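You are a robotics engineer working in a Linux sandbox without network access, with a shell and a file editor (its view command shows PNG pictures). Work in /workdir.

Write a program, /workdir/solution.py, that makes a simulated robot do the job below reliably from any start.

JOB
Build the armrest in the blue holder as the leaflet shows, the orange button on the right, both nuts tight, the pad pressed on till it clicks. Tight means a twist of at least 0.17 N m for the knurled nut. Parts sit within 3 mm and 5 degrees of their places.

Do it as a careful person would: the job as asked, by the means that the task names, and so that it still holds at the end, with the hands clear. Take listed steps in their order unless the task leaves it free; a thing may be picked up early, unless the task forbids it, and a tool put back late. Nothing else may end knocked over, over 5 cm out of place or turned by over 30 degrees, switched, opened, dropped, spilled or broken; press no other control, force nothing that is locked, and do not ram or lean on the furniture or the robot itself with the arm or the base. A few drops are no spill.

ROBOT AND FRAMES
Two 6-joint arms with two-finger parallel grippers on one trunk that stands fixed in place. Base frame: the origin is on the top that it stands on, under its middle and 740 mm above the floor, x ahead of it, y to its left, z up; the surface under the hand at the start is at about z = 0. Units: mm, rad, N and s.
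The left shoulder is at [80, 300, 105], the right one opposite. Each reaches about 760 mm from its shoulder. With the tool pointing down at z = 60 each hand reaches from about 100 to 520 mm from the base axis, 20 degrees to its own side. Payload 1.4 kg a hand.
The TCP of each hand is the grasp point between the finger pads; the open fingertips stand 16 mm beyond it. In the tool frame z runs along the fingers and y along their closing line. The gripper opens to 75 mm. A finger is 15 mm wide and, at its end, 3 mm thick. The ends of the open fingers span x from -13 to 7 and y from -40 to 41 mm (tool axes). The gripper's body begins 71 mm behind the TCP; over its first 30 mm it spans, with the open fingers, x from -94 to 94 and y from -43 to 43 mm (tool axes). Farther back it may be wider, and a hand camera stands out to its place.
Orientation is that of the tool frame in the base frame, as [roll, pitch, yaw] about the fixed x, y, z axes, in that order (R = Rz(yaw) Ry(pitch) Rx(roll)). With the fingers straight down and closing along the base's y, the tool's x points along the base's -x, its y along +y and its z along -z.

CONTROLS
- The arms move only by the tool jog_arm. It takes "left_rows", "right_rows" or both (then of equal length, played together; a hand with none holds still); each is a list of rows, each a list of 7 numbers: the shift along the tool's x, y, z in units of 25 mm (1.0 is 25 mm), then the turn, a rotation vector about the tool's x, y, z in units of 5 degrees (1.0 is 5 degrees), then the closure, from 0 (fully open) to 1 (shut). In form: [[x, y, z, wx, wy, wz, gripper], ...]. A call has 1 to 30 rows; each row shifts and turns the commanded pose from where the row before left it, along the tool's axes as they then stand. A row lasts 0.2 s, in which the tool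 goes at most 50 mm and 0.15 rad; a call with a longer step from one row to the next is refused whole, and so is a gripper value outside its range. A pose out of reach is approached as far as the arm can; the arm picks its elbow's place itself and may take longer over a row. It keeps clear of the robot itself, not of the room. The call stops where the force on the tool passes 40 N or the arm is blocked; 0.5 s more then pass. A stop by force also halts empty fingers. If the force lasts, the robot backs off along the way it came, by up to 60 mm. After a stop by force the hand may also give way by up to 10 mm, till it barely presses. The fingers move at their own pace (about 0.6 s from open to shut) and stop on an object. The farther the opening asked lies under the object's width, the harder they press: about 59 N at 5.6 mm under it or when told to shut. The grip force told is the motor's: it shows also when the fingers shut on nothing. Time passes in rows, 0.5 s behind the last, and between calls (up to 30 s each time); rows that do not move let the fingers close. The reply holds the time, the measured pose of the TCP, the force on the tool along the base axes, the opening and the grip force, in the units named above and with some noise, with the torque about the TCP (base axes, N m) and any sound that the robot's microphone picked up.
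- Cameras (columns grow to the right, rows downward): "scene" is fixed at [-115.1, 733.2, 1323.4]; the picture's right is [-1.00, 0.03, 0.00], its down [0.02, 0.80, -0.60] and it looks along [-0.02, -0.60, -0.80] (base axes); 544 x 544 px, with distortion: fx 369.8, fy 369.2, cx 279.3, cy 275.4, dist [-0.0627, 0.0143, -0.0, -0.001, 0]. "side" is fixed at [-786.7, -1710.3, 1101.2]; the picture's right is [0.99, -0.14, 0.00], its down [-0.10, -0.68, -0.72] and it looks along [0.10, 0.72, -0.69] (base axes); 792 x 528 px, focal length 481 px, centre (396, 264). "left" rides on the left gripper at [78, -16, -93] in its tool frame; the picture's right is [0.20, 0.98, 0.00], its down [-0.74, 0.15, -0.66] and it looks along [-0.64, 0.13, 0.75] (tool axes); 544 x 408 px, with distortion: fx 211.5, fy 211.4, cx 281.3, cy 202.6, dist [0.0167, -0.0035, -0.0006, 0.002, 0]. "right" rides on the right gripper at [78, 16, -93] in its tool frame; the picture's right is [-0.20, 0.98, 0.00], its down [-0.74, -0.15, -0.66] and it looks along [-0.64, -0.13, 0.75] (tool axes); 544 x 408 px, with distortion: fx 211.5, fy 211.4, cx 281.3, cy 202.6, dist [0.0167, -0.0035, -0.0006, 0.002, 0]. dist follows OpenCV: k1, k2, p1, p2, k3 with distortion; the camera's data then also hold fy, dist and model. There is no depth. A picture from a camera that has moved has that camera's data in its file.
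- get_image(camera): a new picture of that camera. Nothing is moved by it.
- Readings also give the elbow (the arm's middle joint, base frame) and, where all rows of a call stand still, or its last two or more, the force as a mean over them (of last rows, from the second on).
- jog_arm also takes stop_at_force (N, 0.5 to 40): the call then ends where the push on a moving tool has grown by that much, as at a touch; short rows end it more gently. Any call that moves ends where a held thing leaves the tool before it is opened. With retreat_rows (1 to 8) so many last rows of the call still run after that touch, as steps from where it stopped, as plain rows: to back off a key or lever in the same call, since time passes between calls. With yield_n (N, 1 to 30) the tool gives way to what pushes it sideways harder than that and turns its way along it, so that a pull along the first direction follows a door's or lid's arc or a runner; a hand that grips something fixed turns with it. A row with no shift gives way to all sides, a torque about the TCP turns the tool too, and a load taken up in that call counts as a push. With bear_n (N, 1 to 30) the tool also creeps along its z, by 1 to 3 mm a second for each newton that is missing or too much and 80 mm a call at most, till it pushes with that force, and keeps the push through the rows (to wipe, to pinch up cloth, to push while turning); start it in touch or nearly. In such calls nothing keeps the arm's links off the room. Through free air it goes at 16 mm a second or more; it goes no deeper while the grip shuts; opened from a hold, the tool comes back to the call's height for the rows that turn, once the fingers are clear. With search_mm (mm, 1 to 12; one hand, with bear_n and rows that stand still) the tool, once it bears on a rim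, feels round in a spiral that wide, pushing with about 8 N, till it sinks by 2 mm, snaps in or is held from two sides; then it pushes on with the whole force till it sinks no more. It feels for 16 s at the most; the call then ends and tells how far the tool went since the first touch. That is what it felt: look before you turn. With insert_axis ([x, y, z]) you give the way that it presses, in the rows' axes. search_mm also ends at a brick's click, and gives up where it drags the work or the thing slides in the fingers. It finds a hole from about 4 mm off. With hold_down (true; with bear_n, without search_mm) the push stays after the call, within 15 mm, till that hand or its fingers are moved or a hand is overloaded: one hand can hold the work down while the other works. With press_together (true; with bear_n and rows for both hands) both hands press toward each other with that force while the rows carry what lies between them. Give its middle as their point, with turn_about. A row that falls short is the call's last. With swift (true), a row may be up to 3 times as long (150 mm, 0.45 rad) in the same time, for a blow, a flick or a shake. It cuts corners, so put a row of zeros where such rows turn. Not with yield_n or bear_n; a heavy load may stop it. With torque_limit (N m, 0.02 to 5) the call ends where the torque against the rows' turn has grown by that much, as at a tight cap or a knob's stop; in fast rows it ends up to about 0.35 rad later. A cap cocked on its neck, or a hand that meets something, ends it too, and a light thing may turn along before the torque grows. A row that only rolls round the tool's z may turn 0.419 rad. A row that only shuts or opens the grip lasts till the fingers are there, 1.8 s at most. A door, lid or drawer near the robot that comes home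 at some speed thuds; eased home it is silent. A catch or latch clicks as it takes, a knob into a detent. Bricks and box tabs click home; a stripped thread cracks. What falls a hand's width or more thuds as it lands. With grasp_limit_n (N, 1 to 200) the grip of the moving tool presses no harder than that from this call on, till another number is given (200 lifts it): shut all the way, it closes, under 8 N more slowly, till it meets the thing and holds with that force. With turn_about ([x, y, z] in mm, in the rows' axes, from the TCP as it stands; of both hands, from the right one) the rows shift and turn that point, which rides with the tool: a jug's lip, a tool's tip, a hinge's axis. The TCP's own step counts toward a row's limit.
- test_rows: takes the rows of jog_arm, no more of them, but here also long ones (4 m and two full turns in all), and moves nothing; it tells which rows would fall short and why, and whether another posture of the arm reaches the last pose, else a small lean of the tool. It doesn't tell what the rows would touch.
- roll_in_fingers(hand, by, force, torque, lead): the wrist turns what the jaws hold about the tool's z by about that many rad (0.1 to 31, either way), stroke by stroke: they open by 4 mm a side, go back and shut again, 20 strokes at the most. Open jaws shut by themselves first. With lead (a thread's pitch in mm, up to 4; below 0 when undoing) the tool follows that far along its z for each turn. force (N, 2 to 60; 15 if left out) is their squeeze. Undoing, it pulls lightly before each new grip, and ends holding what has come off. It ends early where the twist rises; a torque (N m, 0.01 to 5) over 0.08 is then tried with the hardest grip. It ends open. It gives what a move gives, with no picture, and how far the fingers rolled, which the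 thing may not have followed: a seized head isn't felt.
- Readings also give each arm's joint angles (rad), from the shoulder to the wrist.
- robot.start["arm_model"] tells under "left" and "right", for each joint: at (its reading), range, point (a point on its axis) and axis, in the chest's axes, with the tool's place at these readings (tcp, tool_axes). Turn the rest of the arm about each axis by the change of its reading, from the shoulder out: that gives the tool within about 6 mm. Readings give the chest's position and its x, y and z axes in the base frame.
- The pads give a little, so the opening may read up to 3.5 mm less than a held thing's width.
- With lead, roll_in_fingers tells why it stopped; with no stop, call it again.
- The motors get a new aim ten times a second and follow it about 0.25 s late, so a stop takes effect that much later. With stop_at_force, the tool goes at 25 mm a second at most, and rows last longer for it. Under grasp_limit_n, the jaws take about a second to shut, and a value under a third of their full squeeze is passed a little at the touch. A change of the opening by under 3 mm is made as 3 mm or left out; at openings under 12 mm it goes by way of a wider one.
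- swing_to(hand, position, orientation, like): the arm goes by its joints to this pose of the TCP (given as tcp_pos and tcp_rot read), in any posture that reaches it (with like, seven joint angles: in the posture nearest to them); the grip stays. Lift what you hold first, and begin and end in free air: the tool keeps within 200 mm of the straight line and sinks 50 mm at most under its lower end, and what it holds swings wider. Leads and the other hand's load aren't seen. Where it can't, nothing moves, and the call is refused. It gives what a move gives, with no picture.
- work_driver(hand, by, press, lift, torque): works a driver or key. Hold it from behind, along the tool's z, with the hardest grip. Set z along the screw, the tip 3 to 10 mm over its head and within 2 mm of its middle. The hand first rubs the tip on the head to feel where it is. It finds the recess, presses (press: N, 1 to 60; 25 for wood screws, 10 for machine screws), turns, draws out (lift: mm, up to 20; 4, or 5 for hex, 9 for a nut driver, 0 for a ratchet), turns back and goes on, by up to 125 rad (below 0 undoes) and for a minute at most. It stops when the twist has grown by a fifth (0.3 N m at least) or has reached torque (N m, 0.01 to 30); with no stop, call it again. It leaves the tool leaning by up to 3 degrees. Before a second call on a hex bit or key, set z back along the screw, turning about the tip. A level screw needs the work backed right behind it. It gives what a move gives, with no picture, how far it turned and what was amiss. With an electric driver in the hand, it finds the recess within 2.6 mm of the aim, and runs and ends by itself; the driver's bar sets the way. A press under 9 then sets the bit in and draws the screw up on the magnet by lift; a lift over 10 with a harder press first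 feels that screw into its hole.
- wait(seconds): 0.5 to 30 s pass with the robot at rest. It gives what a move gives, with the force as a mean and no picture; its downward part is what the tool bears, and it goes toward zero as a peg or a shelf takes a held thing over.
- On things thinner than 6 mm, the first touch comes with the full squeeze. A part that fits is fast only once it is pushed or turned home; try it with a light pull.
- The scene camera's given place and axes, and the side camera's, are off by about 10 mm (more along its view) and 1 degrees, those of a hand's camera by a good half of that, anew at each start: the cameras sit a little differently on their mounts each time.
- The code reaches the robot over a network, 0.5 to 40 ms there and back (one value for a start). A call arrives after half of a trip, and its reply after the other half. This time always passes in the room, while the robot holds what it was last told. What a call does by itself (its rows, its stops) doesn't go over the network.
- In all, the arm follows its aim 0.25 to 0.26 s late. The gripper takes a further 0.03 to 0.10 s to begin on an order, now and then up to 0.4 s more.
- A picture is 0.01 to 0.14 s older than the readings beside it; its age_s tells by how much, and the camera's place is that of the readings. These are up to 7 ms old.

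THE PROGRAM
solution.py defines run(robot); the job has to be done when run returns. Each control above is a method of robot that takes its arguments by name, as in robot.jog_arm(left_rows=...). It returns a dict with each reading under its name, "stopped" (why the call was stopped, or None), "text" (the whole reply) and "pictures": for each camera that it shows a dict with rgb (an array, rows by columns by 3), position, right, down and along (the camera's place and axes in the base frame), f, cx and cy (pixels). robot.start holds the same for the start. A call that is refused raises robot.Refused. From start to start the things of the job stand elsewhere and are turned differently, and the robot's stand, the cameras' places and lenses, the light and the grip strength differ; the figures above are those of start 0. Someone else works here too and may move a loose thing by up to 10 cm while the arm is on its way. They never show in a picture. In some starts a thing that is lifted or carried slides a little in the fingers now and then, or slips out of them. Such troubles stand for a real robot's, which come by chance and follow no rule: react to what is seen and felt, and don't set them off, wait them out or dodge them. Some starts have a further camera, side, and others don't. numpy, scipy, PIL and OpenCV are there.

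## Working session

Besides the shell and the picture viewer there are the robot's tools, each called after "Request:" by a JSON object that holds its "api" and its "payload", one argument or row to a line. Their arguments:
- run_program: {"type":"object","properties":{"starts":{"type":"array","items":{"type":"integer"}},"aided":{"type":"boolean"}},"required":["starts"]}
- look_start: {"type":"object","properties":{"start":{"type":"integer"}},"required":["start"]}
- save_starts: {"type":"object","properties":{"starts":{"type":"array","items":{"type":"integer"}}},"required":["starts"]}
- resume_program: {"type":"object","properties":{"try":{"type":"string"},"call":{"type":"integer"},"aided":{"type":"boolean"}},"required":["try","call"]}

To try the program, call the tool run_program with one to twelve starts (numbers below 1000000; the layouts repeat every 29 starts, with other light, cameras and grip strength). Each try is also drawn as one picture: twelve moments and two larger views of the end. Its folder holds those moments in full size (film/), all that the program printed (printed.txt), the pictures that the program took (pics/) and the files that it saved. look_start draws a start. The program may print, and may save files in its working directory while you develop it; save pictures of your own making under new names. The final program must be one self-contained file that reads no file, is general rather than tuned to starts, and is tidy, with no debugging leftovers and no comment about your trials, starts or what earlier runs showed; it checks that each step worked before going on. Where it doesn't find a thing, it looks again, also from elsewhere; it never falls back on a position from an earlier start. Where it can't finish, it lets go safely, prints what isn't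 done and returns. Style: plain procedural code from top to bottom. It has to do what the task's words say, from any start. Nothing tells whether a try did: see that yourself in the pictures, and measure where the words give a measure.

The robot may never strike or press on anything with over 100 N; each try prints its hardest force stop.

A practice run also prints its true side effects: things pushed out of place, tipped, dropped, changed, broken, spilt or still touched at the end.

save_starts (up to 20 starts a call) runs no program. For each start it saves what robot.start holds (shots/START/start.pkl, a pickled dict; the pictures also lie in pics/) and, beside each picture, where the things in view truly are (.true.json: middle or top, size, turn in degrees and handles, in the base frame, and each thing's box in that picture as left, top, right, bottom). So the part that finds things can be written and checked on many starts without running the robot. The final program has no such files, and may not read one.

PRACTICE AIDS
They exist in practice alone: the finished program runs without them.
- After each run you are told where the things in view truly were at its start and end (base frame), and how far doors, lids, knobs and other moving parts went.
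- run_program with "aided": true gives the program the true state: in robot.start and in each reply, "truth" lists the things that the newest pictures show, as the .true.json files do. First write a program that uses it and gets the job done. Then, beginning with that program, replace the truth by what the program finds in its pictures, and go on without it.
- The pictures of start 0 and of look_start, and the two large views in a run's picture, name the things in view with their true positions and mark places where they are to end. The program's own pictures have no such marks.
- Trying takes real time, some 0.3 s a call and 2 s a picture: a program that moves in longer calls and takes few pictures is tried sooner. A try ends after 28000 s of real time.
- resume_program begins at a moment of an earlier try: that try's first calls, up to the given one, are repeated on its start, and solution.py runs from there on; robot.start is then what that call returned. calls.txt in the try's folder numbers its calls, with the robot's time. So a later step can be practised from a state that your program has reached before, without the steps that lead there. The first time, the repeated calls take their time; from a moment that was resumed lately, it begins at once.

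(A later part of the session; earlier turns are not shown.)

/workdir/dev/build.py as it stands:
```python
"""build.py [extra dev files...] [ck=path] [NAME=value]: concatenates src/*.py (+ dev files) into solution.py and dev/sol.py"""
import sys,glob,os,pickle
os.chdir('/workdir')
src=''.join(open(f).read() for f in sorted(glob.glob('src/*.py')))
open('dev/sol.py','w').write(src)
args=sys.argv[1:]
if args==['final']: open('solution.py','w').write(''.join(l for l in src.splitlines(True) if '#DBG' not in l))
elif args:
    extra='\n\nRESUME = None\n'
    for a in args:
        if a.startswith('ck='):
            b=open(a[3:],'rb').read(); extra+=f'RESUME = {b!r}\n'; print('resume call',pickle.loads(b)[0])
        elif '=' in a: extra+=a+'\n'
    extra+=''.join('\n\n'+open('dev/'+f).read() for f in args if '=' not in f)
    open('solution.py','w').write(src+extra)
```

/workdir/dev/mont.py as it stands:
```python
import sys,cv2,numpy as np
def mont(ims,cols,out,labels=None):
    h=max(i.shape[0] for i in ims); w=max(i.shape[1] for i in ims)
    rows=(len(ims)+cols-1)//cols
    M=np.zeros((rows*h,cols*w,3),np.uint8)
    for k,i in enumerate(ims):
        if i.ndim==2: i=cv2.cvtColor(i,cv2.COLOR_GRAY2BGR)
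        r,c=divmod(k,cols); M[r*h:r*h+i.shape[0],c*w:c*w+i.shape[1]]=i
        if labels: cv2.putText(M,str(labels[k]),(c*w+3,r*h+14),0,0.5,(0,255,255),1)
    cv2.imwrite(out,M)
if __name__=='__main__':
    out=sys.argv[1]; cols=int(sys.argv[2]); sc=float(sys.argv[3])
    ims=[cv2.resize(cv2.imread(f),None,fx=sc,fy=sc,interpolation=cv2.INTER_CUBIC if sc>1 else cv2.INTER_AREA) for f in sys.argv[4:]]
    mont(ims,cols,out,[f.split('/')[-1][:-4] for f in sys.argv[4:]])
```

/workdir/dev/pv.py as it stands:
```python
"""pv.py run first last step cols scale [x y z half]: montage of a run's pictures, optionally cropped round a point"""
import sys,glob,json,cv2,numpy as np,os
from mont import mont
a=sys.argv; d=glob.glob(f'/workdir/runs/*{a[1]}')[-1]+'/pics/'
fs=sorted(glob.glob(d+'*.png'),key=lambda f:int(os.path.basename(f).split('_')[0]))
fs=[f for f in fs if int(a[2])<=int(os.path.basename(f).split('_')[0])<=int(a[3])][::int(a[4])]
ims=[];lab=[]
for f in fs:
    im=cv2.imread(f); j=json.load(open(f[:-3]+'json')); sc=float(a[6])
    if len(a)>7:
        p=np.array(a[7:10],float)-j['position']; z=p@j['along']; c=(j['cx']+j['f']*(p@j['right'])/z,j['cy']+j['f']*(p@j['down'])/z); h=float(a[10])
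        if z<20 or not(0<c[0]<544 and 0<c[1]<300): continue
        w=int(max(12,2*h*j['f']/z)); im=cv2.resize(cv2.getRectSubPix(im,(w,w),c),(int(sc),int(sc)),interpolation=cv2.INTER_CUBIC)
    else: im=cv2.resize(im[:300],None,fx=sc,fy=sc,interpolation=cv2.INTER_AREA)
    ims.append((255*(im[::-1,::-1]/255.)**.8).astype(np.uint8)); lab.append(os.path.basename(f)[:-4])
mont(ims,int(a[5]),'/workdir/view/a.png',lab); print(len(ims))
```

```bash
cd /workdir && for f in runs/0[34]*/log.txt; do python - $f <<'E'
import sys,re
L=open(sys.argv[1]).read().split('\n')
for i,l in enumerate(L):
    m=re.match(r'  inspect (\w+ nut) (\w+) \d \[(.*?)\] (\d+) (\w+)',l)
    if m and 15<int(m.group(4))<70:
        print(sys.argv[1][5:17],l.strip()); 
        for k in L[i+1:i+7]:
            if re.match(r'move|  pick|  width|Trying',k): print('     ',k[:130])
E
done | head -120
```

```text
031_start127 inspect first nut right 3 [ 222.2  -306.84   10.86] 38 True 0.78
      move first nut right 27.9 21.8 None [ 0.82  0.   -0.57]
        pick first nut [  0.86 120.62] [ 0.22 -0.53 -0.41  0.67  0.85  0.42] 577
        pick first nut [  0.81 137.63] [ 0.24 -1.24 -0.97  1.68  1.17  0.88] 579
        width 21.5 [ 0.47  2.19 -1.43  0.01  0.   -0.01]
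041_start149 inspect second nut right 3 [ 263.14 -371.96   11.2 ] 36 True 0.82
      move second nut right 3.3 21.8 None [-0.64  0.   -0.77]
        pick second nut [  0.83 106.91] [ 0.72 -1.02  0.49  1.77  0.73  0.33] 575
        pick second nut [  0.79 122.43] [ 1.56 -1.5   0.52  0.89  0.33  0.64] 577
        width 21.3 [-0.01 -0.31  1.01 -0.   -0.    0.  ]
043_start151 inspect second nut left 3 [187.73   8.68  10.22] 42 True 0.82
      move second nut left 3.6 21.8 None [-0.71  0.   -0.71]
        pick second nut [  0.82 110.79] [-1.25  0.13  0.35  0.15 -1.59 -0.88] 682
        pick second nut [  0.73 123.34] [-1.45  0.15  0.85 -0.01 -2.19 -0.24] 684
        width 21.4 [-0.67 -0.51  0.14 -0.    0.01 -0.  ]
043_start153 inspect second nut right 3 [ 282.86 -266.84    9.96] 37 True 0.87
      move second nut right 3.3 21.8 None [-0.64  0.   -0.77]
        pick second nut [  0.89 112.94] [ 0.51 -0.02  0.66 -1.08 -0.47  0.32] 649
        pick second nut [  0.87 127.27] [ 0.71 -0.08  0.82 -0.73 -1.49 -0.29] 651
        width 21.5 [-0.6  -0.71 -0.44  0.    0.   -0.  ]
043_start156 inspect first nut right 3 [ 217.82 -255.37   10.74] 37 True 0.82
      move first nut right 10.2 21.8 None [ 0.82  0.   -0.57]
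        pick first nut [  0.13 135.03] [-8.9   4.64  2.31 -1.16  1.1  -1.18] 570
      Trying again: the first nut is not where it was.
      Trying again: the first nut is not where it was.
043_start156 inspect second nut right 3 [ 219.61 -307.44   12.02] 35 True 0.78
      move second nut right 76.6 21.8 [ 319.72 -345.65   -0.1 ] [ 0.64  0.   -0.77]
        pick second nut [  0.84 128.71] [-0.86  0.63 -0.54 -0.53  6.76  0.13] 741
        pick second nut [  0.75 145.59] [-1.35  0.94 -0.75 -2.13 10.05 -0.77] 743
        width 21.3 [ 0.73  0.65 -0.21  0.   -0.    0.  ]
044_start158 inspect first nut right 3 [ 105.55 -114.43    8.39] 34 True 0.84
      move first nut right 4.1 21.8 None [-0.64  0.   -0.77]
        pick first nut [  0.62 103.42] [-0.74 -0.71  0.7   2.27  3.72 -0.02] 624
        pick first nut [  0.7  118.35] [-0.08  0.28  1.05  2.5   1.13  0.82] 626
        width 20.7 [-4.55 -4.22 -3.93  0.    0.01 -0.01]
      Trying again: the first nut has slipped out of the fingers.
044_start158 inspect second nut right 3 [191.52 -55.22   9.48] 36 True 0.86
      move second nut left 4.1 21.8 None [-0.82  0.   -0.57]
        pick second nut [  0.85 104.92] [-0.99 -1.24  0.39  1.56  3.16 -0.04] 857
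        pick second nut [  0.87 122.85] [-0.99 -0.93  1.03  1.52  1.44 -0.41] 860
        width 21.8 [-1.03  3.29 -0.95  0.03 -0.01 -0.  ]
044_start159 inspect first nut right 3 [ 202.32 -157.37   16.86] 34 True 0.55
      move first nut left 3.3 21.8 None [-0.64  0.   -0.77]
        pick first nut [  0.48 115.04] [-0.91  1.01 -0.64 -0.68  1.78 -0.88] 433
        pick first nut [  0.37 126.43] [-0.78  0.86 -0.41 -0.   -0.65 -0.01] 435
      Trying again: the first nut is not where it was.
044_start159 inspect second nut right 3 [ 188.65 -252.69    8.93] 36 True 0.84
      move second nut left 9.8 21.8 None [-0.94  0.   -0.34]
        pick second nut [ 0.79 89.29] [ 1.17 -3.08  2.5   1.31  1.3   2.15] 588
        pick second nut [ 0.91 76.6 ] [-2.07 -0.24  0.43  1.91  1.28  1.56] 590
        width 21.6 [-0.66  0.83  0.76  0.01  0.   -0.  ]
044_start161 inspect second nut right 3 [ 288.94 -314.36   11.43] 36 True 0.72
      move second nut right 3.3 21.8 None [-0.77  0.   -0.64]
        pick second nut [  0.72 106.38] [-0.22 -0.8   0.16  0.16 -2.48  0.04] 478
        pick second nut [ 0.82 98.86] [ 0.56 -1.53  1.14 -0.2   0.39  1.49] 480
        width 21.8 [-1.25  0.21 -0.19 -0.01  0.   -0.  ]
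045_start166 inspect first nut right 3 [ 244.35 -201.33    8.31] 34 True 0.61
      move first nut right 5.1 21.8 None [-0.57  0.   -0.82]
        pick first nut [  0.83 111.3 ] [ 0.96 -1.57  3.16 -7.15 -0.73  2.2 ] 419
        pick first nut [  0.84 121.95] [  1.45  -2.14   3.18 -10.    -1.38   3.99] 421
        width 21.8 [-0.56 -0.83  1.43  0.    0.   -0.  ]
049_start120 inspect second nut right 3 [ 264.04 -372.66   11.29] 36 True 0.78
      move second nut right 3.3 21.8 None [-0.71  0.   -0.71]
        pick second nut [  0.74 106.85] [ 0.24 -0.58  0.36  0.89  0.31 -0.13] 620
        pick second nut [  0.7 122.7] [ 0.48 -0.37  0.62 -0.21  0.16 -0.32] 622
        width 21.5 [-1.29  0.23  0.38 -0.    0.   -0.  ]
049_start129 inspect first nut right 3 [ 103.26 -113.5     9.34] 33 True 0.55
      move first nut right 8.9 21.8 None [-0.82  0.   -0.57]
        pick first nut [ 0.49 92.61] [-0.34 -0.3  -0.31 -0.3  -1.05  0.02] 459
        pick first nut [  0.43 102.06] [-0.35 -0.9  -0.26 -1.91 -0.5   1.34] 461
      Trying again: the first nut is not where it was.
049_start129 inspect first nut right 3 [ 104.51 -114.55   10.02] 35 True 0.83
      move first nut right 3.6 21.8 None [-0.64  0.   -0.77]
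        pick first nut [  0.82 105.87] [-1.52  0.63  0.81  1.34 -2.44  1.48] 469
        pick first nut [  0.83 118.94] [-2.35  0.83  1.39  0.93  0.84  1.24] 471
        width 21.4 [ 0.53  0.3   0.27 -0.    0.   -0.  ]
049_start129 inspect second nut right 3 [190.36 -55.94  11.75] 40 True 0.8
      move second nut left 3.7 21.8 None [-0.82  0.   -0.57]
        pick second nut [  0.87 110.19] [ 0.38  0.19  0.32  1.79  6.19 -0.2 ] 606
        pick second nut [  0.73 128.66] [ 0.76 -0.94  0.37  2.83  2.68 -2.58] 609
        width 21.6 [-0.58 -0.26  0.24 -0.   -0.01 -0.  ]
```

```bash
cd /workdir && python dev/build.py final && awk 'length>120 {print FNR": "$0}' solution.py; python /tmp/chk.py | grep -v "top\|^unused"; grep -n "DBG\|print(" solution.py
```

```text
never used ['run']
shapes same True True
2088:            print(f"Trying again: {trouble}.")
2172:            print(f"Trying again: {trouble}.")
2268:        print(f"The {name} has slid down its stud and is turned over.")
2348:            print(f"Trying again: {trouble}.")
2363:            print(f"Trying again: {trouble}.")
2376:                print(f"Trying again: {trouble}.")
2389:            print(f"While withdrawing: {trouble}.")
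2404:            print(f"Done: the {step.name}.")
2406:        print(f"Stopped because {trouble}. Not done: {', '.join(to_do)}.")
```

Request:
{"api": "run_program", "payload": {
  "starts": [189,190,191,192,193,194,195,196,197,198,199,200]
}}

```text
start 189: the program ran to its end; ended at 1288 s after 686 calls; force stops 0; side effects: none; picture: runs/054_start189/film.png
truly, at the start (base frame, mm): arm bracket middle [134.0, 65.0, 83.0], turned -44.0 degrees; guide sleeve middle [324.0, 217.0, 20.0], turned 139.0 degrees; arm column middle [468.0, 210.0, 68.0], turned -44.0 degrees; height button middle [234.0, -52.0, 27.0], turned 59.0 degrees; head cover middle [334.0, -147.0, 13.0], turned 81.0 degrees; knurled nut middle [215.0, -182.0, 14.0], turned 148.0 degrees; arm pad middle [439.0, -181.0, 16.0], turned -100.0 degrees; column stand middle [366.0, 350.0, 16.0], turned -90.0 degrees; leaflet middle [616.0, -248.0, 133.0], turned -94.0 degrees; fittings board middle [240.0, -152.0, 6.0], turned -96.0 degrees
truly, at the end (base frame, mm): arm bracket middle [335.0, 50.0, 95.0], turned -91.0 degrees; guide sleeve middle [276.0, 50.0, 80.0], turned 90.0 degrees; arm column middle [276.0, 51.0, 168.0], turned -92.0 degrees; height button middle [275.0, 4.0, 198.0], turned 114.0 degrees; head cover middle [277.0, 51.0, 211.0], turned 88.0 degrees; knurled nut middle [279.0, 126.0, 229.0], turned 165.0 degrees; arm pad middle [277.0, 51.0, 233.0], turned -92.0 degrees; column stand middle [366.0, 350.0, 16.0], turned -90.0 degrees; fittings board middle [240.0, -152.0, 6.0], turned -96.0 degrees
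Done: the bracket.
Done: the sleeve.
Done: the column.
Done: the button.
Done: the spring.
Done: the cover.
Done: the first nut.
Done: the second nut.
Done: the pad.

start 190: the program ran to its end; ended at 1469 s after 833 calls; force stops 0; side effects: none; picture: runs/054_start190/film.png
truly, at the start (base frame, mm): arm bracket middle [474.0, 86.0, 83.0], turned -97.0 degrees; guide sleeve middle [287.0, 319.0, 20.0], turned -150.0 degrees; arm column middle [351.0, 180.0, 68.0], turned 7.0 degrees; head cover middle [345.0, -301.0, 13.0], turned -94.0 degrees; knurled nut middle [325.0, -461.0, 6.0], turned -112.0 degrees; arm pad middle [446.0, -268.0, 16.0], turned -79.0 degrees; fittings board middle [252.0, -274.0, 6.0], turned -102.0 degrees; column stand middle [261.0, 157.0, 16.0], turned -86.0 degrees; leaflet middle [615.0, -397.0, 133.0], turned -89.0 degrees
truly, at the end (base frame, mm): arm bracket middle [334.0, -50.0, 95.0], turned -91.0 degrees; guide sleeve middle [276.0, -50.0, 80.0], turned -90.0 degrees; arm column middle [276.0, -50.0, 168.0], turned -91.0 degrees; head cover middle [276.0, -50.0, 211.0], turned -91.0 degrees; arm pad middle [276.0, -50.0, 233.0], turned -91.0 degrees; fittings board middle [252.0, -274.0, 6.0], turned -102.0 degrees; column stand middle [261.0, 157.0, 16.0], turned -86.0 degrees
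Done: the bracket.
Done: the sleeve.
Done: the column.
Done: the button.
Done: the spring.
Done: the cover.
Done: the first nut.
Trying again: the second nut is not where it was.
Done: the second nut.
Done: the pad.

start 191: the program ran to its end; ended at 1445 s after 766 calls; force stops 0; side effects: none; picture: runs/054_start191/film.png
truly, at the start (base frame, mm): arm bracket middle [45.0, 114.0, 83.0], turned 173.0 degrees; guide sleeve middle [288.0, 195.0, 20.0], turned -147.0 degrees; arm column middle [388.0, 146.0, 68.0], turned -67.0 degrees; height button middle [232.0, -83.0, 19.0], turned -32.0 degrees; head cover middle [183.0, -292.0, 13.0], turned -95.0 degrees; knurled nut middle [337.0, -226.0, 6.0], turned -26.0 degrees; knurled nut middle [330.0, -278.0, 6.0], turned 141.0 degrees; arm pad middle [404.0, -173.0, 16.0], turned -91.0 degrees; column stand middle [366.0, 300.0, 16.0], turned -90.0 degrees; fittings board middle [256.0, -230.0, 6.0], turned -90.0 degrees; leaflet middle [603.0, -351.0, 133.0], turned -95.0 degrees
truly, at the end (base frame, mm): arm bracket middle [335.0, 0.0, 95.0], turned -91.0 degrees; guide sleeve middle [276.0, 0.0, 80.0], turned -90.0 degrees; arm column middle [277.0, 1.0, 168.0], turned -91.0 degrees; height button middle [276.0, -46.0, 198.0], turned -69.0 degrees; head cover middle [277.0, 0.0, 211.0], turned -91.0 degrees; knurled nut middle [278.0, 76.0, 229.0], turned -57.0 degrees; knurled nut middle [276.0, -74.0, 229.0], turned -149.0 degrees; arm pad middle [277.0, 0.0, 233.0], turned -91.0 degrees; fittings board middle [256.0, -230.0, 6.0], turned -90.0 degrees; column stand middle [366.0, 300.0, 16.0], turned -90.0 degrees
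Done: the bracket.
Done: the sleeve.
Done: the column.
Done: the button.
Done: the spring.
Done: the cover.
Done: the first nut.
Done: the second nut.
Done: the pad.

start 192: the program ran to its end; ended at 2153 s after 454 calls; force stops 0; side effects: none; picture: runs/054_start192/film.png
truly, at the start (base frame, mm): arm bracket middle [155.0, 9.0, 83.0], turned 75.0 degrees; guide sleeve middle [224.0, 145.0, 20.0], turned 80.0 degrees; arm column middle [339.0, -64.0, 18.0], turned 171.0 degrees; height button middle [267.0, -291.0, 19.0], turned -102.0 degrees; button spring middle [395.0, -286.0, 6.0], turned 131.0 degrees; head cover middle [331.0, -413.0, 13.0], turned -90.0 degrees; knurled nut middle [172.0, -405.0, 6.0], turned -48.0 degrees; knurled nut middle [250.0, -557.0, 6.0], turned -102.0 degrees; arm pad middle [440.0, -477.0, 16.0], turned -97.0 degrees; fittings board middle [256.0, -430.0, 6.0], turned -90.0 degrees; column stand middle [362.0, 79.0, 16.0], turned -118.0 degrees; leaflet middle [607.0, -512.0, 133.0], turned -92.0 degrees
truly, at the end (base frame, mm): arm bracket middle [155.0, 9.0, 83.0], turned 75.0 degrees; guide sleeve middle [224.0, 145.0, 20.0], turned 80.0 degrees; arm column middle [339.0, -64.0, 18.0], turned 171.0 degrees; height button middle [267.0, -291.0, 19.0], turned -102.0 degrees; head cover middle [331.0, -413.0, 13.0], turned -90.0 degrees; knurled nut middle [172.0, -405.0, 6.0], turned -48.0 degrees; knurled nut middle [250.0, -557.0, 6.0], turned -102.0 degrees; arm pad middle [440.0, -477.0, 16.0], turned -97.0 degrees; fittings board middle [256.0, -430.0, 6.0], turned -90.0 degrees
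Trying again: no grip on the button leads to its seat.
Trying again: no grip on the button leads to its seat.
Trying again: no grip on the button leads to its seat.
Trying again: no grip on the button leads to its seat.
Trying again: no grip on the button leads to its seat.
Trying again: no grip on the button leads to its seat.
Trying again: no grip on the button leads to its seat.
Trying again: no grip on the button leads to its seat.
Trying again: no grip on the button leads to its seat.
Trying again: no grip on the button leads to its seat.
Trying again: no grip on the button leads to its seat.
Trying again: no grip on the button leads to its seat.
Trying again: no grip on the button leads to its seat.
Trying again: no grip on the button leads to its seat.
Trying again: no grip on the button leads to its seat.
Trying again: no grip on the button leads to its seat.
Trying again: no grip on the button leads to its seat.
Trying again: no grip on the button leads to its seat.
Trying again: no grip on the button leads to its seat.
Trying again: no grip on the button leads to its seat.
Trying again: no grip on the button leads to its seat.
Trying again: no grip on the button leads to its seat.
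Trying again: no grip on the button leads to its seat.
Trying again: no grip on the button leads to its seat.
Stopped because the bracket could not be fitted. Not done: bracket, sleeve, column, button, spring, cover, first nut, second nut, pad.

start 193: the program ran to its end; ended at 1929 s after 794 calls; force stops 0; side effects: none; picture: runs/054_start193/film.png
truly, at the start (base frame, mm): arm bracket middle [315.0, 168.0, 83.0], turned -86.0 degrees; guide sleeve middle [243.0, 382.0, 20.0], turned 66.0 degrees; arm column middle [192.0, 146.0, 68.0], turned -79.0 degrees; height button middle [325.0, -128.0, 19.0], turned 50.0 degrees; head cover middle [332.0, -401.0, 13.0], turned -84.0 degrees; knurled nut middle [133.0, -42.0, 6.0], turned -9.0 degrees; knurled nut middle [111.0, -176.0, 6.0], turned -115.0 degrees; arm pad middle [440.0, -230.0, 16.0], turned 84.0 degrees; column stand middle [366.0, 300.0, 16.0], turned -90.0 degrees; fittings board middle [256.0, -230.0, 6.0], turned -90.0 degrees; leaflet middle [621.0, -313.0, 133.0], turned -89.0 degrees
truly, at the end (base frame, mm): arm bracket middle [334.0, 0.0, 95.0], turned -91.0 degrees; guide sleeve middle [276.0, 0.0, 80.0], turned 90.0 degrees; arm column middle [276.0, 1.0, 168.0], turned -91.0 degrees; height button middle [276.0, -46.0, 198.0], turned 9.0 degrees; head cover middle [277.0, 0.0, 211.0], turned 89.0 degrees; knurled nut middle [277.0, 75.0, 229.0], turned 40.0 degrees; knurled nut middle [275.0, -74.0, 229.0], turned 11.0 degrees; arm pad middle [277.0, 0.0, 233.0], turned 89.0 degrees; column stand middle [366.0, 300.0, 16.0], turned -90.0 degrees; fittings board middle [256.0, -230.0, 6.0], turned -90.0 degrees
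Done: the bracket.
Done: the sleeve.
Done: the column.
Done: the button.
Trying again: the spring is not where it was.
Done: the spring.
Done: the cover.
Done: the first nut.
Done: the second nut.
Done: the pad.

start 194: the program ran to its end; ended at 531 s after 217 calls; force stops 0; side effects: none; picture: runs/054_start194/film.png
truly, at the start (base frame, mm): arm bracket middle [457.0, 163.0, 83.0], turned -155.0 degrees; guide sleeve middle [137.0, 8.0, 20.0], turned -164.0 degrees; arm column middle [203.0, 183.0, 68.0], turned -94.0 degrees; height button middle [282.0, -8.0, 19.0], turned 45.0 degrees; head cover middle [339.0, -161.0, 13.0], turned -87.0 degrees; knurled nut middle [115.0, -47.0, 6.0], turned -22.0 degrees; knurled nut middle [256.0, -181.0, 14.0], turned -1.0 degrees; arm pad middle [423.0, -161.0, 16.0], turned -94.0 degrees; column stand middle [366.0, 400.0, 16.0], turned -90.0 degrees; fittings board middle [264.0, -154.0, 6.0], turned -87.0 degrees; leaflet middle [589.0, -146.0, 133.0], turned -89.0 degrees
truly, at the end (base frame, mm): arm bracket middle [457.0, 163.0, 83.0], turned -155.0 degrees; guide sleeve middle [137.0, 8.0, 20.0], turned -164.0 degrees; arm column middle [203.0, 183.0, 68.0], turned -94.0 degrees; head cover middle [339.0, -161.0, 13.0], turned -87.0 degrees; knurled nut middle [115.0, -47.0, 6.0], turned -22.0 degrees; knurled nut middle [256.0, -181.0, 14.0], turned -1.0 degrees; arm pad middle [423.0, -161.0, 16.0], turned -94.0 degrees; column stand middle [366.0, 400.0, 16.0], turned -90.0 degrees; fittings board middle [264.0, -154.0, 6.0], turned -87.0 degrees
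Stopped because the bracket is nowhere to be seen. Not done: bracket, sleeve, column, button, spring, cover, first nut, second nut, pad.

start 195: the program did not end by itself; ended at 83 s after 56 calls; force stops 0; side effects: none; picture: runs/054_start195/film.png
truly, at the start (base frame, mm): arm bracket middle [166.0, 55.0, 83.0], turned -144.0 degrees; guide sleeve middle [315.0, 187.0, 20.0], turned 147.0 degrees; arm column middle [554.0, 174.0, 68.0], turned -110.0 degrees; height button middle [311.0, -118.0, 19.0], turned -121.0 degrees; head cover middle [351.0, -256.0, 13.0], turned -91.0 degrees; knurled nut middle [235.0, -205.0, 10.0], turned 173.0 degrees; knurled nut middle [197.0, -342.0, 14.0], turned -18.0 degrees; arm pad middle [435.0, -216.0, 16.0], turned -89.0 degrees; column stand middle [488.0, 152.0, 16.0], turned -66.0 degrees; leaflet middle [601.0, -251.0, 133.0], turned -95.0 degrees; fittings board middle [208.0, -250.0, 6.0], turned -83.0 degrees
truly, at the end (base frame, mm): arm bracket middle [166.0, 55.0, 83.0], turned -144.0 degrees; guide sleeve middle [315.0, 187.0, 20.0], turned 147.0 degrees; arm column middle [554.0, 174.0, 68.0], turned -110.0 degrees; height button middle [311.0, -118.0, 19.0], turned -121.0 degrees; button spring middle [262.0, -98.0, 6.0], turned 55.0 degrees; head cover middle [351.0, -256.0, 13.0], turned -91.0 degrees; knurled nut middle [235.0, -205.0, 10.0], turned 173.0 degrees; knurled nut middle [197.0, -342.0, 14.0], turned -18.0 degrees; arm pad middle [435.0, -216.0, 16.0], turned -89.0 degrees; fittings board middle [208.0, -250.0, 6.0], turned -83.0 degrees

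start 196: the program ran to its end; ended at 1538 s after 782 calls; force stops 0; side effects: none; picture: runs/054_start196/film.png
truly, at the start (base frame, mm): arm bracket middle [476.0, 57.0, 83.0], turned 71.0 degrees; guide sleeve middle [276.0, 117.0, 20.0], turned -148.0 degrees; arm column middle [437.0, 304.0, 68.0], turned -97.0 degrees; height button middle [255.0, -138.0, 19.0], turned 89.0 degrees; head cover middle [150.0, -46.0, 13.0], turned 79.0 degrees; knurled nut middle [68.0, -103.0, 6.0], turned 34.0 degrees; knurled nut middle [193.0, -391.0, 6.0], turned 143.0 degrees; arm pad middle [430.0, -223.0, 16.0], turned -93.0 degrees; column stand middle [366.0, 300.0, 16.0], turned -90.0 degrees; fittings board middle [313.0, -281.0, 6.0], turned -93.0 degrees; leaflet middle [596.0, -283.0, 133.0], turned -91.0 degrees
truly, at the end (base frame, mm): arm bracket middle [335.0, 0.0, 95.0], turned -91.0 degrees; guide sleeve middle [276.0, 0.0, 80.0], turned -91.0 degrees; arm column middle [276.0, 1.0, 168.0], turned -91.0 degrees; head cover middle [275.0, 1.0, 211.0], turned 89.0 degrees; arm pad middle [275.0, 1.0, 233.0], turned -91.0 degrees; fittings board middle [313.0, -281.0, 6.0], turned -93.0 degrees; column stand middle [366.0, 300.0, 16.0], turned -90.0 degrees
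Done: the bracket.
Done: the sleeve.
Trying again: the column has slipped out of the fingers.
Done: the column.
Done: the button.
Done: the spring.
Done: the cover.
Done: the first nut.
Done: the second nut.
Done: the pad.

start 197: the program did not end by itself; ended at 81 s after 56 calls; force stops 0; side effects: none; picture: runs/054_start197/film.png
truly, at the start (base frame, mm): arm bracket middle [142.0, 56.0, 83.0], turned 151.0 degrees; guide sleeve middle [565.0, 95.0, 20.0], turned 36.0 degrees; arm column middle [343.0, -20.0, 80.0], turned 50.0 degrees; height button middle [188.0, -218.0, 19.0], turned 40.0 degrees; button spring middle [366.0, 120.0, 6.0], turned -51.0 degrees; head cover middle [344.0, -260.0, 13.0], turned -95.0 degrees; knurled nut middle [92.0, -142.0, 6.0], turned 151.0 degrees; knurled nut middle [164.0, -268.0, 6.0], turned 75.0 degrees; arm pad middle [441.0, -250.0, 16.0], turned -98.0 degrees; column stand middle [366.0, 300.0, 16.0], turned -90.0 degrees; fittings board middle [256.0, -230.0, 6.0], turned -90.0 degrees; leaflet middle [612.0, -302.0, 133.0], turned -89.0 degrees
truly, at the end (base frame, mm): arm bracket middle [142.0, 56.0, 83.0], turned 151.0 degrees; guide sleeve middle [565.0, 95.0, 20.0], turned 36.0 degrees; arm column middle [343.0, -20.0, 80.0], turned 50.0 degrees; height button middle [188.0, -218.0, 19.0], turned 40.0 degrees; head cover middle [344.0, -260.0, 13.0], turned -95.0 degrees; knurled nut middle [92.0, -142.0, 6.0], turned 151.0 degrees; knurled nut middle [164.0, -268.0, 6.0], turned 75.0 degrees; arm pad middle [441.0, -250.0, 16.0], turned -98.0 degrees; column stand middle [366.0, 300.0, 16.0], turned -90.0 degrees; fittings board middle [256.0, -230.0, 6.0],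 turned -90.0 degrees

start 198: the program ran to its end; ended at 2974 s after 1230 calls; force stops 0; side effects: none; picture: runs/054_start198/film.png
truly, at the start (base frame, mm): arm bracket middle [223.0, -28.0, 83.0], turned 125.0 degrees; guide sleeve middle [34.0, -144.0, 20.0], turned -25.0 degrees; arm column middle [171.0, 126.0, 68.0], turned 37.0 degrees; height button middle [350.0, -258.0, 13.0], turned -51.0 degrees; button spring middle [366.0, -192.0, 6.0], turned 49.0 degrees; head cover middle [337.0, 79.0, 13.0], turned 172.0 degrees; knurled nut middle [433.0, -217.0, 6.0], turned -4.0 degrees; knurled nut middle [543.0, -387.0, 6.0], turned -97.0 degrees; arm pad middle [539.0, -214.0, 16.0], turned -49.0 degrees; fittings board middle [345.0, -350.0, 6.0], turned -55.0 degrees; leaflet middle [698.0, -138.0, 133.0], turned -43.0 degrees; column stand middle [48.0, 123.0, 16.0], turned -57.0 degrees
truly, at the end (base frame, mm): arm bracket middle [308.0, -117.0, 95.0], turned -46.0 degrees; guide sleeve middle [266.0, -157.0, 80.0], turned 135.0 degrees; arm column middle [266.0, -157.0, 168.0], turned -47.0 degrees; height button middle [298.0, -191.0, 198.0], turned -71.0 degrees; head cover middle [266.0, -158.0, 211.0], turned 134.0 degrees; knurled nut middle [215.0, -103.0, 229.0], turned -50.0 degrees; knurled nut middle [317.0, -212.0, 229.0], turned 179.0 degrees; arm pad middle [407.0, -26.0, 25.0], turned 12.0 degrees; fittings board middle [345.0, -350.0, 6.0], turned -55.0 degrees; column stand middle [48.0, 123.0, 16.0], turned -57.0 degrees
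Done: the bracket.
Done: the sleeve.
Done: the column.
Done: the button.
Done: the spring.
Done: the cover.
Trying again: the first nut is not where it was.
Done: the first nut.
Done: the second nut.
Trying again: the pad is held in a way that does not suit its place.
Trying again: the pad is held in a way that does not suit its place.
Trying again: the pad is not where it was.
Trying again: the pad is not where it was.
Stopped because the pad is nowhere to be seen. Not done: pad.

start 199: the program ran to its end; ended at 1563 s after 834 calls; force stops 0; side effects: none; picture: runs/054_start199/film.png
truly, at the start (base frame, mm): arm bracket middle [432.0, 18.0, 83.0], turned -71.0 degrees; guide sleeve middle [284.0, 189.0, 20.0], turned 117.0 degrees; arm column middle [181.0, 157.0, 68.0], turned -123.0 degrees; height button middle [185.0, -299.0, 19.0], turned 37.0 degrees; head cover middle [329.0, -356.0, 13.0], turned -91.0 degrees; arm pad middle [427.0, -362.0, 16.0], turned -95.0 degrees; column stand middle [366.0, 200.0, 16.0], turned -90.0 degrees; fittings board middle [256.0, -330.0, 6.0], turned -90.0 degrees; leaflet middle [605.0, -397.0, 133.0], turned -95.0 degrees
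truly, at the end (base frame, mm): arm bracket middle [334.0, -100.0, 95.0], turned -91.0 degrees; guide sleeve middle [276.0, -99.0, 80.0], turned 89.0 degrees; arm column middle [276.0, -100.0, 168.0], turned -91.0 degrees; height button middle [275.0, -147.0, 198.0], turned -130.0 degrees; head cover middle [276.0, -100.0, 211.0], turned -91.0 degrees; arm pad middle [276.0, -100.0, 233.0], turned -91.0 degrees; fittings board middle [256.0, -330.0, 6.0], turned -90.0 degrees; column stand middle [366.0, 200.0, 16.0], turned -90.0 degrees
Done: the bracket.
Done: the sleeve.
Done: the column.
Done: the button.
Done: the spring.
Done: the cover.
Done: the first nut.
Done: the second nut.
Done: the pad.

start 200: the program ran to its end; ended at 1383 s after 692 calls; force stops 0; side effects: none; picture: runs/054_start200/film.png
truly, at the start (base frame, mm): arm bracket middle [156.0, 450.0, 83.0], turned 81.0 degrees; guide sleeve middle [525.0, 118.0, 20.0], turned 178.0 degrees; arm column middle [300.0, 337.0, 68.0], turned 106.0 degrees; height button middle [124.0, 35.0, 19.0], turned 173.0 degrees; head cover middle [343.0, -150.0, 13.0], turned 97.0 degrees; knurled nut middle [96.0, -168.0, 6.0], turned 1.0 degrees; knurled nut middle [54.0, -146.0, 6.0], turned 18.0 degrees; arm pad middle [427.0, -121.0, 16.0], turned -90.0 degrees; column stand middle [413.0, 419.0, 16.0], turned -110.0 degrees; leaflet middle [595.0, -186.0, 133.0], turned -84.0 degrees; fittings board middle [256.0, -130.0, 6.0], turned -90.0 degrees
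truly, at the end (base frame, mm): arm bracket middle [334.0, 100.0, 95.0], turned -91.0 degrees; guide sleeve middle [276.0, 100.0, 80.0], turned -90.0 degrees; arm column middle [276.0, 101.0, 168.0], turned -91.0 degrees; height button middle [276.0, 53.0, 198.0], turned 114.0 degrees; head cover middle [276.0, 100.0, 211.0], turned 89.0 degrees; knurled nut middle [277.0, 176.0, 229.0], turned 51.0 degrees; knurled nut middle [275.0, 26.0, 229.0], turned 77.0 degrees; arm pad middle [276.0, 100.0, 233.0], turned -91.0 degrees; column stand middle [413.0, 419.0, 16.0], turned -110.0 degrees; fittings board middle [256.0, -130.0, 6.0], turned -90.0 degrees
Done: the bracket.
Done: the sleeve.
Done: the column.
Done: the button.
Done: the spring.
Done: the cover.
Done: the first nut.
Done: the second nut.
Done: the pad.
```

```bash
cd /workdir; for s in 195 197; do echo == $s; ls runs/054_start$s; cat runs/054_start$s/printed.txt; tail -2 runs/054_start$s/calls.txt; done; for d in runs/054*; do echo $d $(stat -c %y $d/solution.py | cut -c12-19) $(stat -c %y $d/pics | cut -c12-19) $(stat -c %y $d | cut -c12-19); done; free -m; dmesg 2>/dev/null | tail -5; cat /sys/fs/cgroup/memory.events /sys/fs/cgroup/memory.max /sys/fs/cgroup/memory.peak 2>/dev/null; df -h /workdir /tmp | cat; ps aux --sort=-rss | head -5 | cut -c1-150
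```

```text
== 195
calls.txt
film
film.png
pics
printed.txt
solution.py
55 83.2 s jog_arm
56 83.2 s get_image
== 197
calls.txt
film
film.png
pics
printed.txt
solution.py
55 80.8 s jog_arm
56 80.8 s get_image
runs/054_start189 02:11:37 02:57:47 02:58:56
runs/054_start190 02:11:36 03:04:50 03:06:05
runs/054_start191 02:11:28 03:03:16 03:04:25
runs/054_start192 02:11:28 03:09:17 03:10:42
runs/054_start193 02:11:20 03:13:48 03:15:10
runs/054_start194 02:11:27 02:41:25 02:42:29
runs/054_start195 02:11:20 02:12:47 02:17:45
runs/054_start196 02:11:27 03:04:38 03:05:47
runs/054_start197 02:11:20 02:12:45 02:14:24
runs/054_start198 02:11:20 03:26:34 03:27:20
runs/054_start199 02:11:34 03:06:01 03:07:05
runs/054_start200 02:11:36 03:02:07 03:03:18
               total        used        free      shared  buff/cache   available
Mem:            3984         359        3629          13         238        3625
Swap:              0           0           0
Filesystem      Size  Used Avail Use% Mounted on
/dev/vda        252G   13G   69G  16% /
/dev/vda        252G   13G   69G  16% /
USER       PID %CPU %MEM    VSZ   RSS TTY      STAT START   TIME COMMAND
root         1  0.4  0.3  67268 15424 ?        S<Ll  2026   9:31 /process_api --firecracker-init --addr 0.0.0.0:2024 --max-ws-buffer-size 32768 --bloc
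agent      532  0.0  0.1   7112  4228 ?        R    03:30   0:00 ps aux --sort=-rss
agent      403  0.0  0.0   6160  3424 ?        S    03:30   0:00 bash /dev/fd/3
```

```bash
cd /workdir/dev; python pv.py 054_start194 0 260 1 10 140 457 163 70 110
```

```text
61
```

View /workdir/view/a.png

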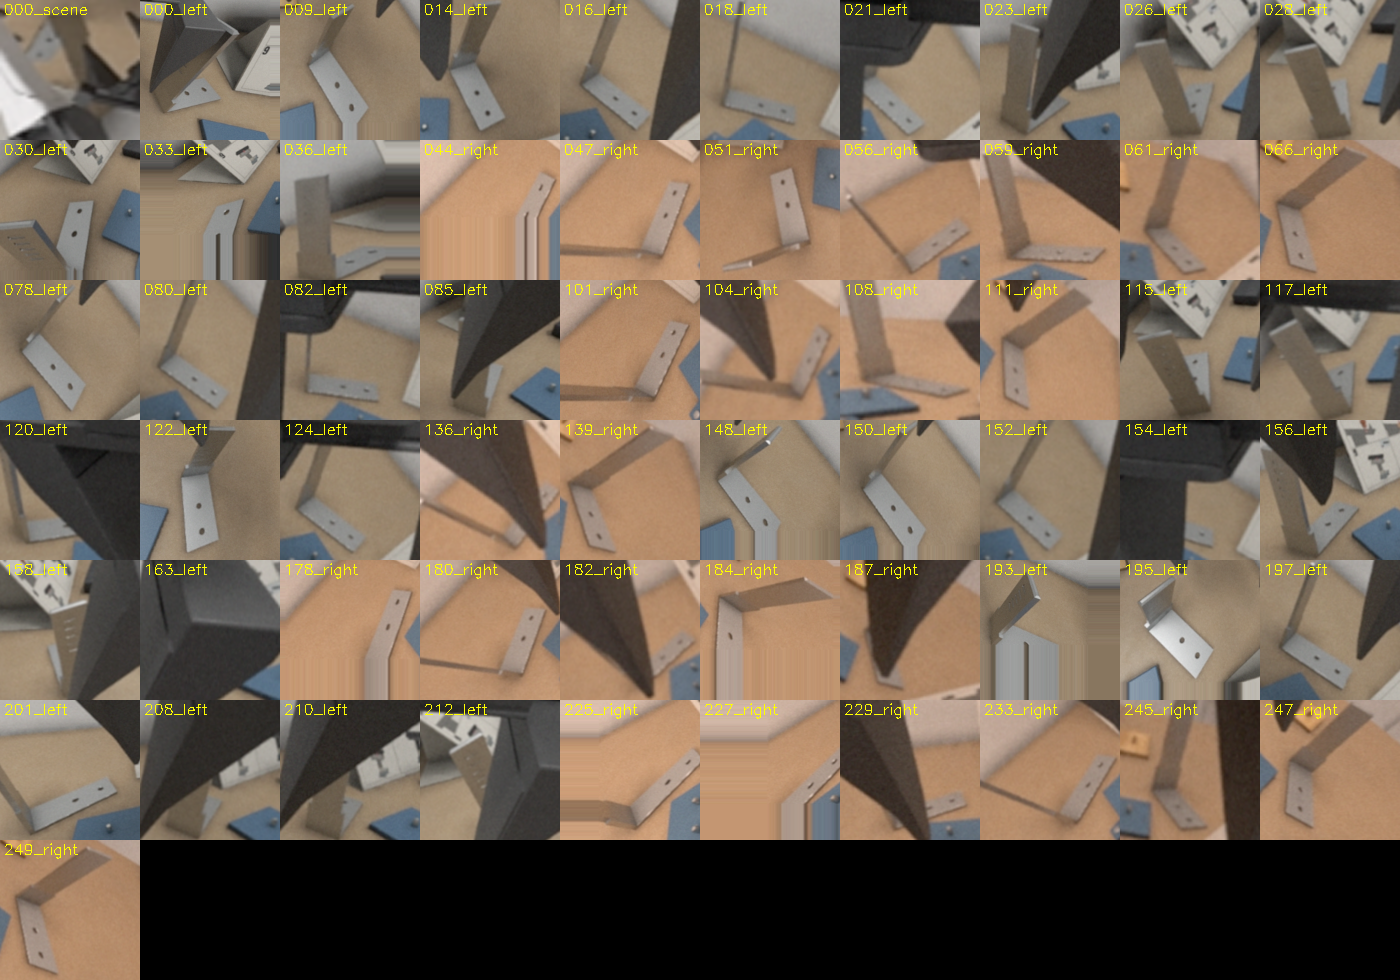

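```bash
cd /workdir; wc -l src/*.py; ls runs | tail -20; free -m
```

```text
   169 src/a_geo.py
    89 src/b_shapes.py
    76 src/c_parts.py
   352 src/d_arm.py
   369 src/e_see.py
   241 src/f_find.py
   168 src/g_plan.py
    62 src/h_steer.py
   192 src/h_z_look.py
   381 src/i_handle.py
    87 src/j_nuts.py
   236 src/k_job.py
  2422 total
051_start183
051_start184
051_start185
051_start186
051_start187
051_start188
052_start175
053_start175
054_start189
054_start190
054_start191
054_start192
054_start193
054_start194
054_start195
054_start196
054_start197
054_start198
054_start199
054_start200
               total        used        free      shared  buff/cache   available
Mem:            3984         379        3452          13         411        3605
Swap:              0           0           0
```

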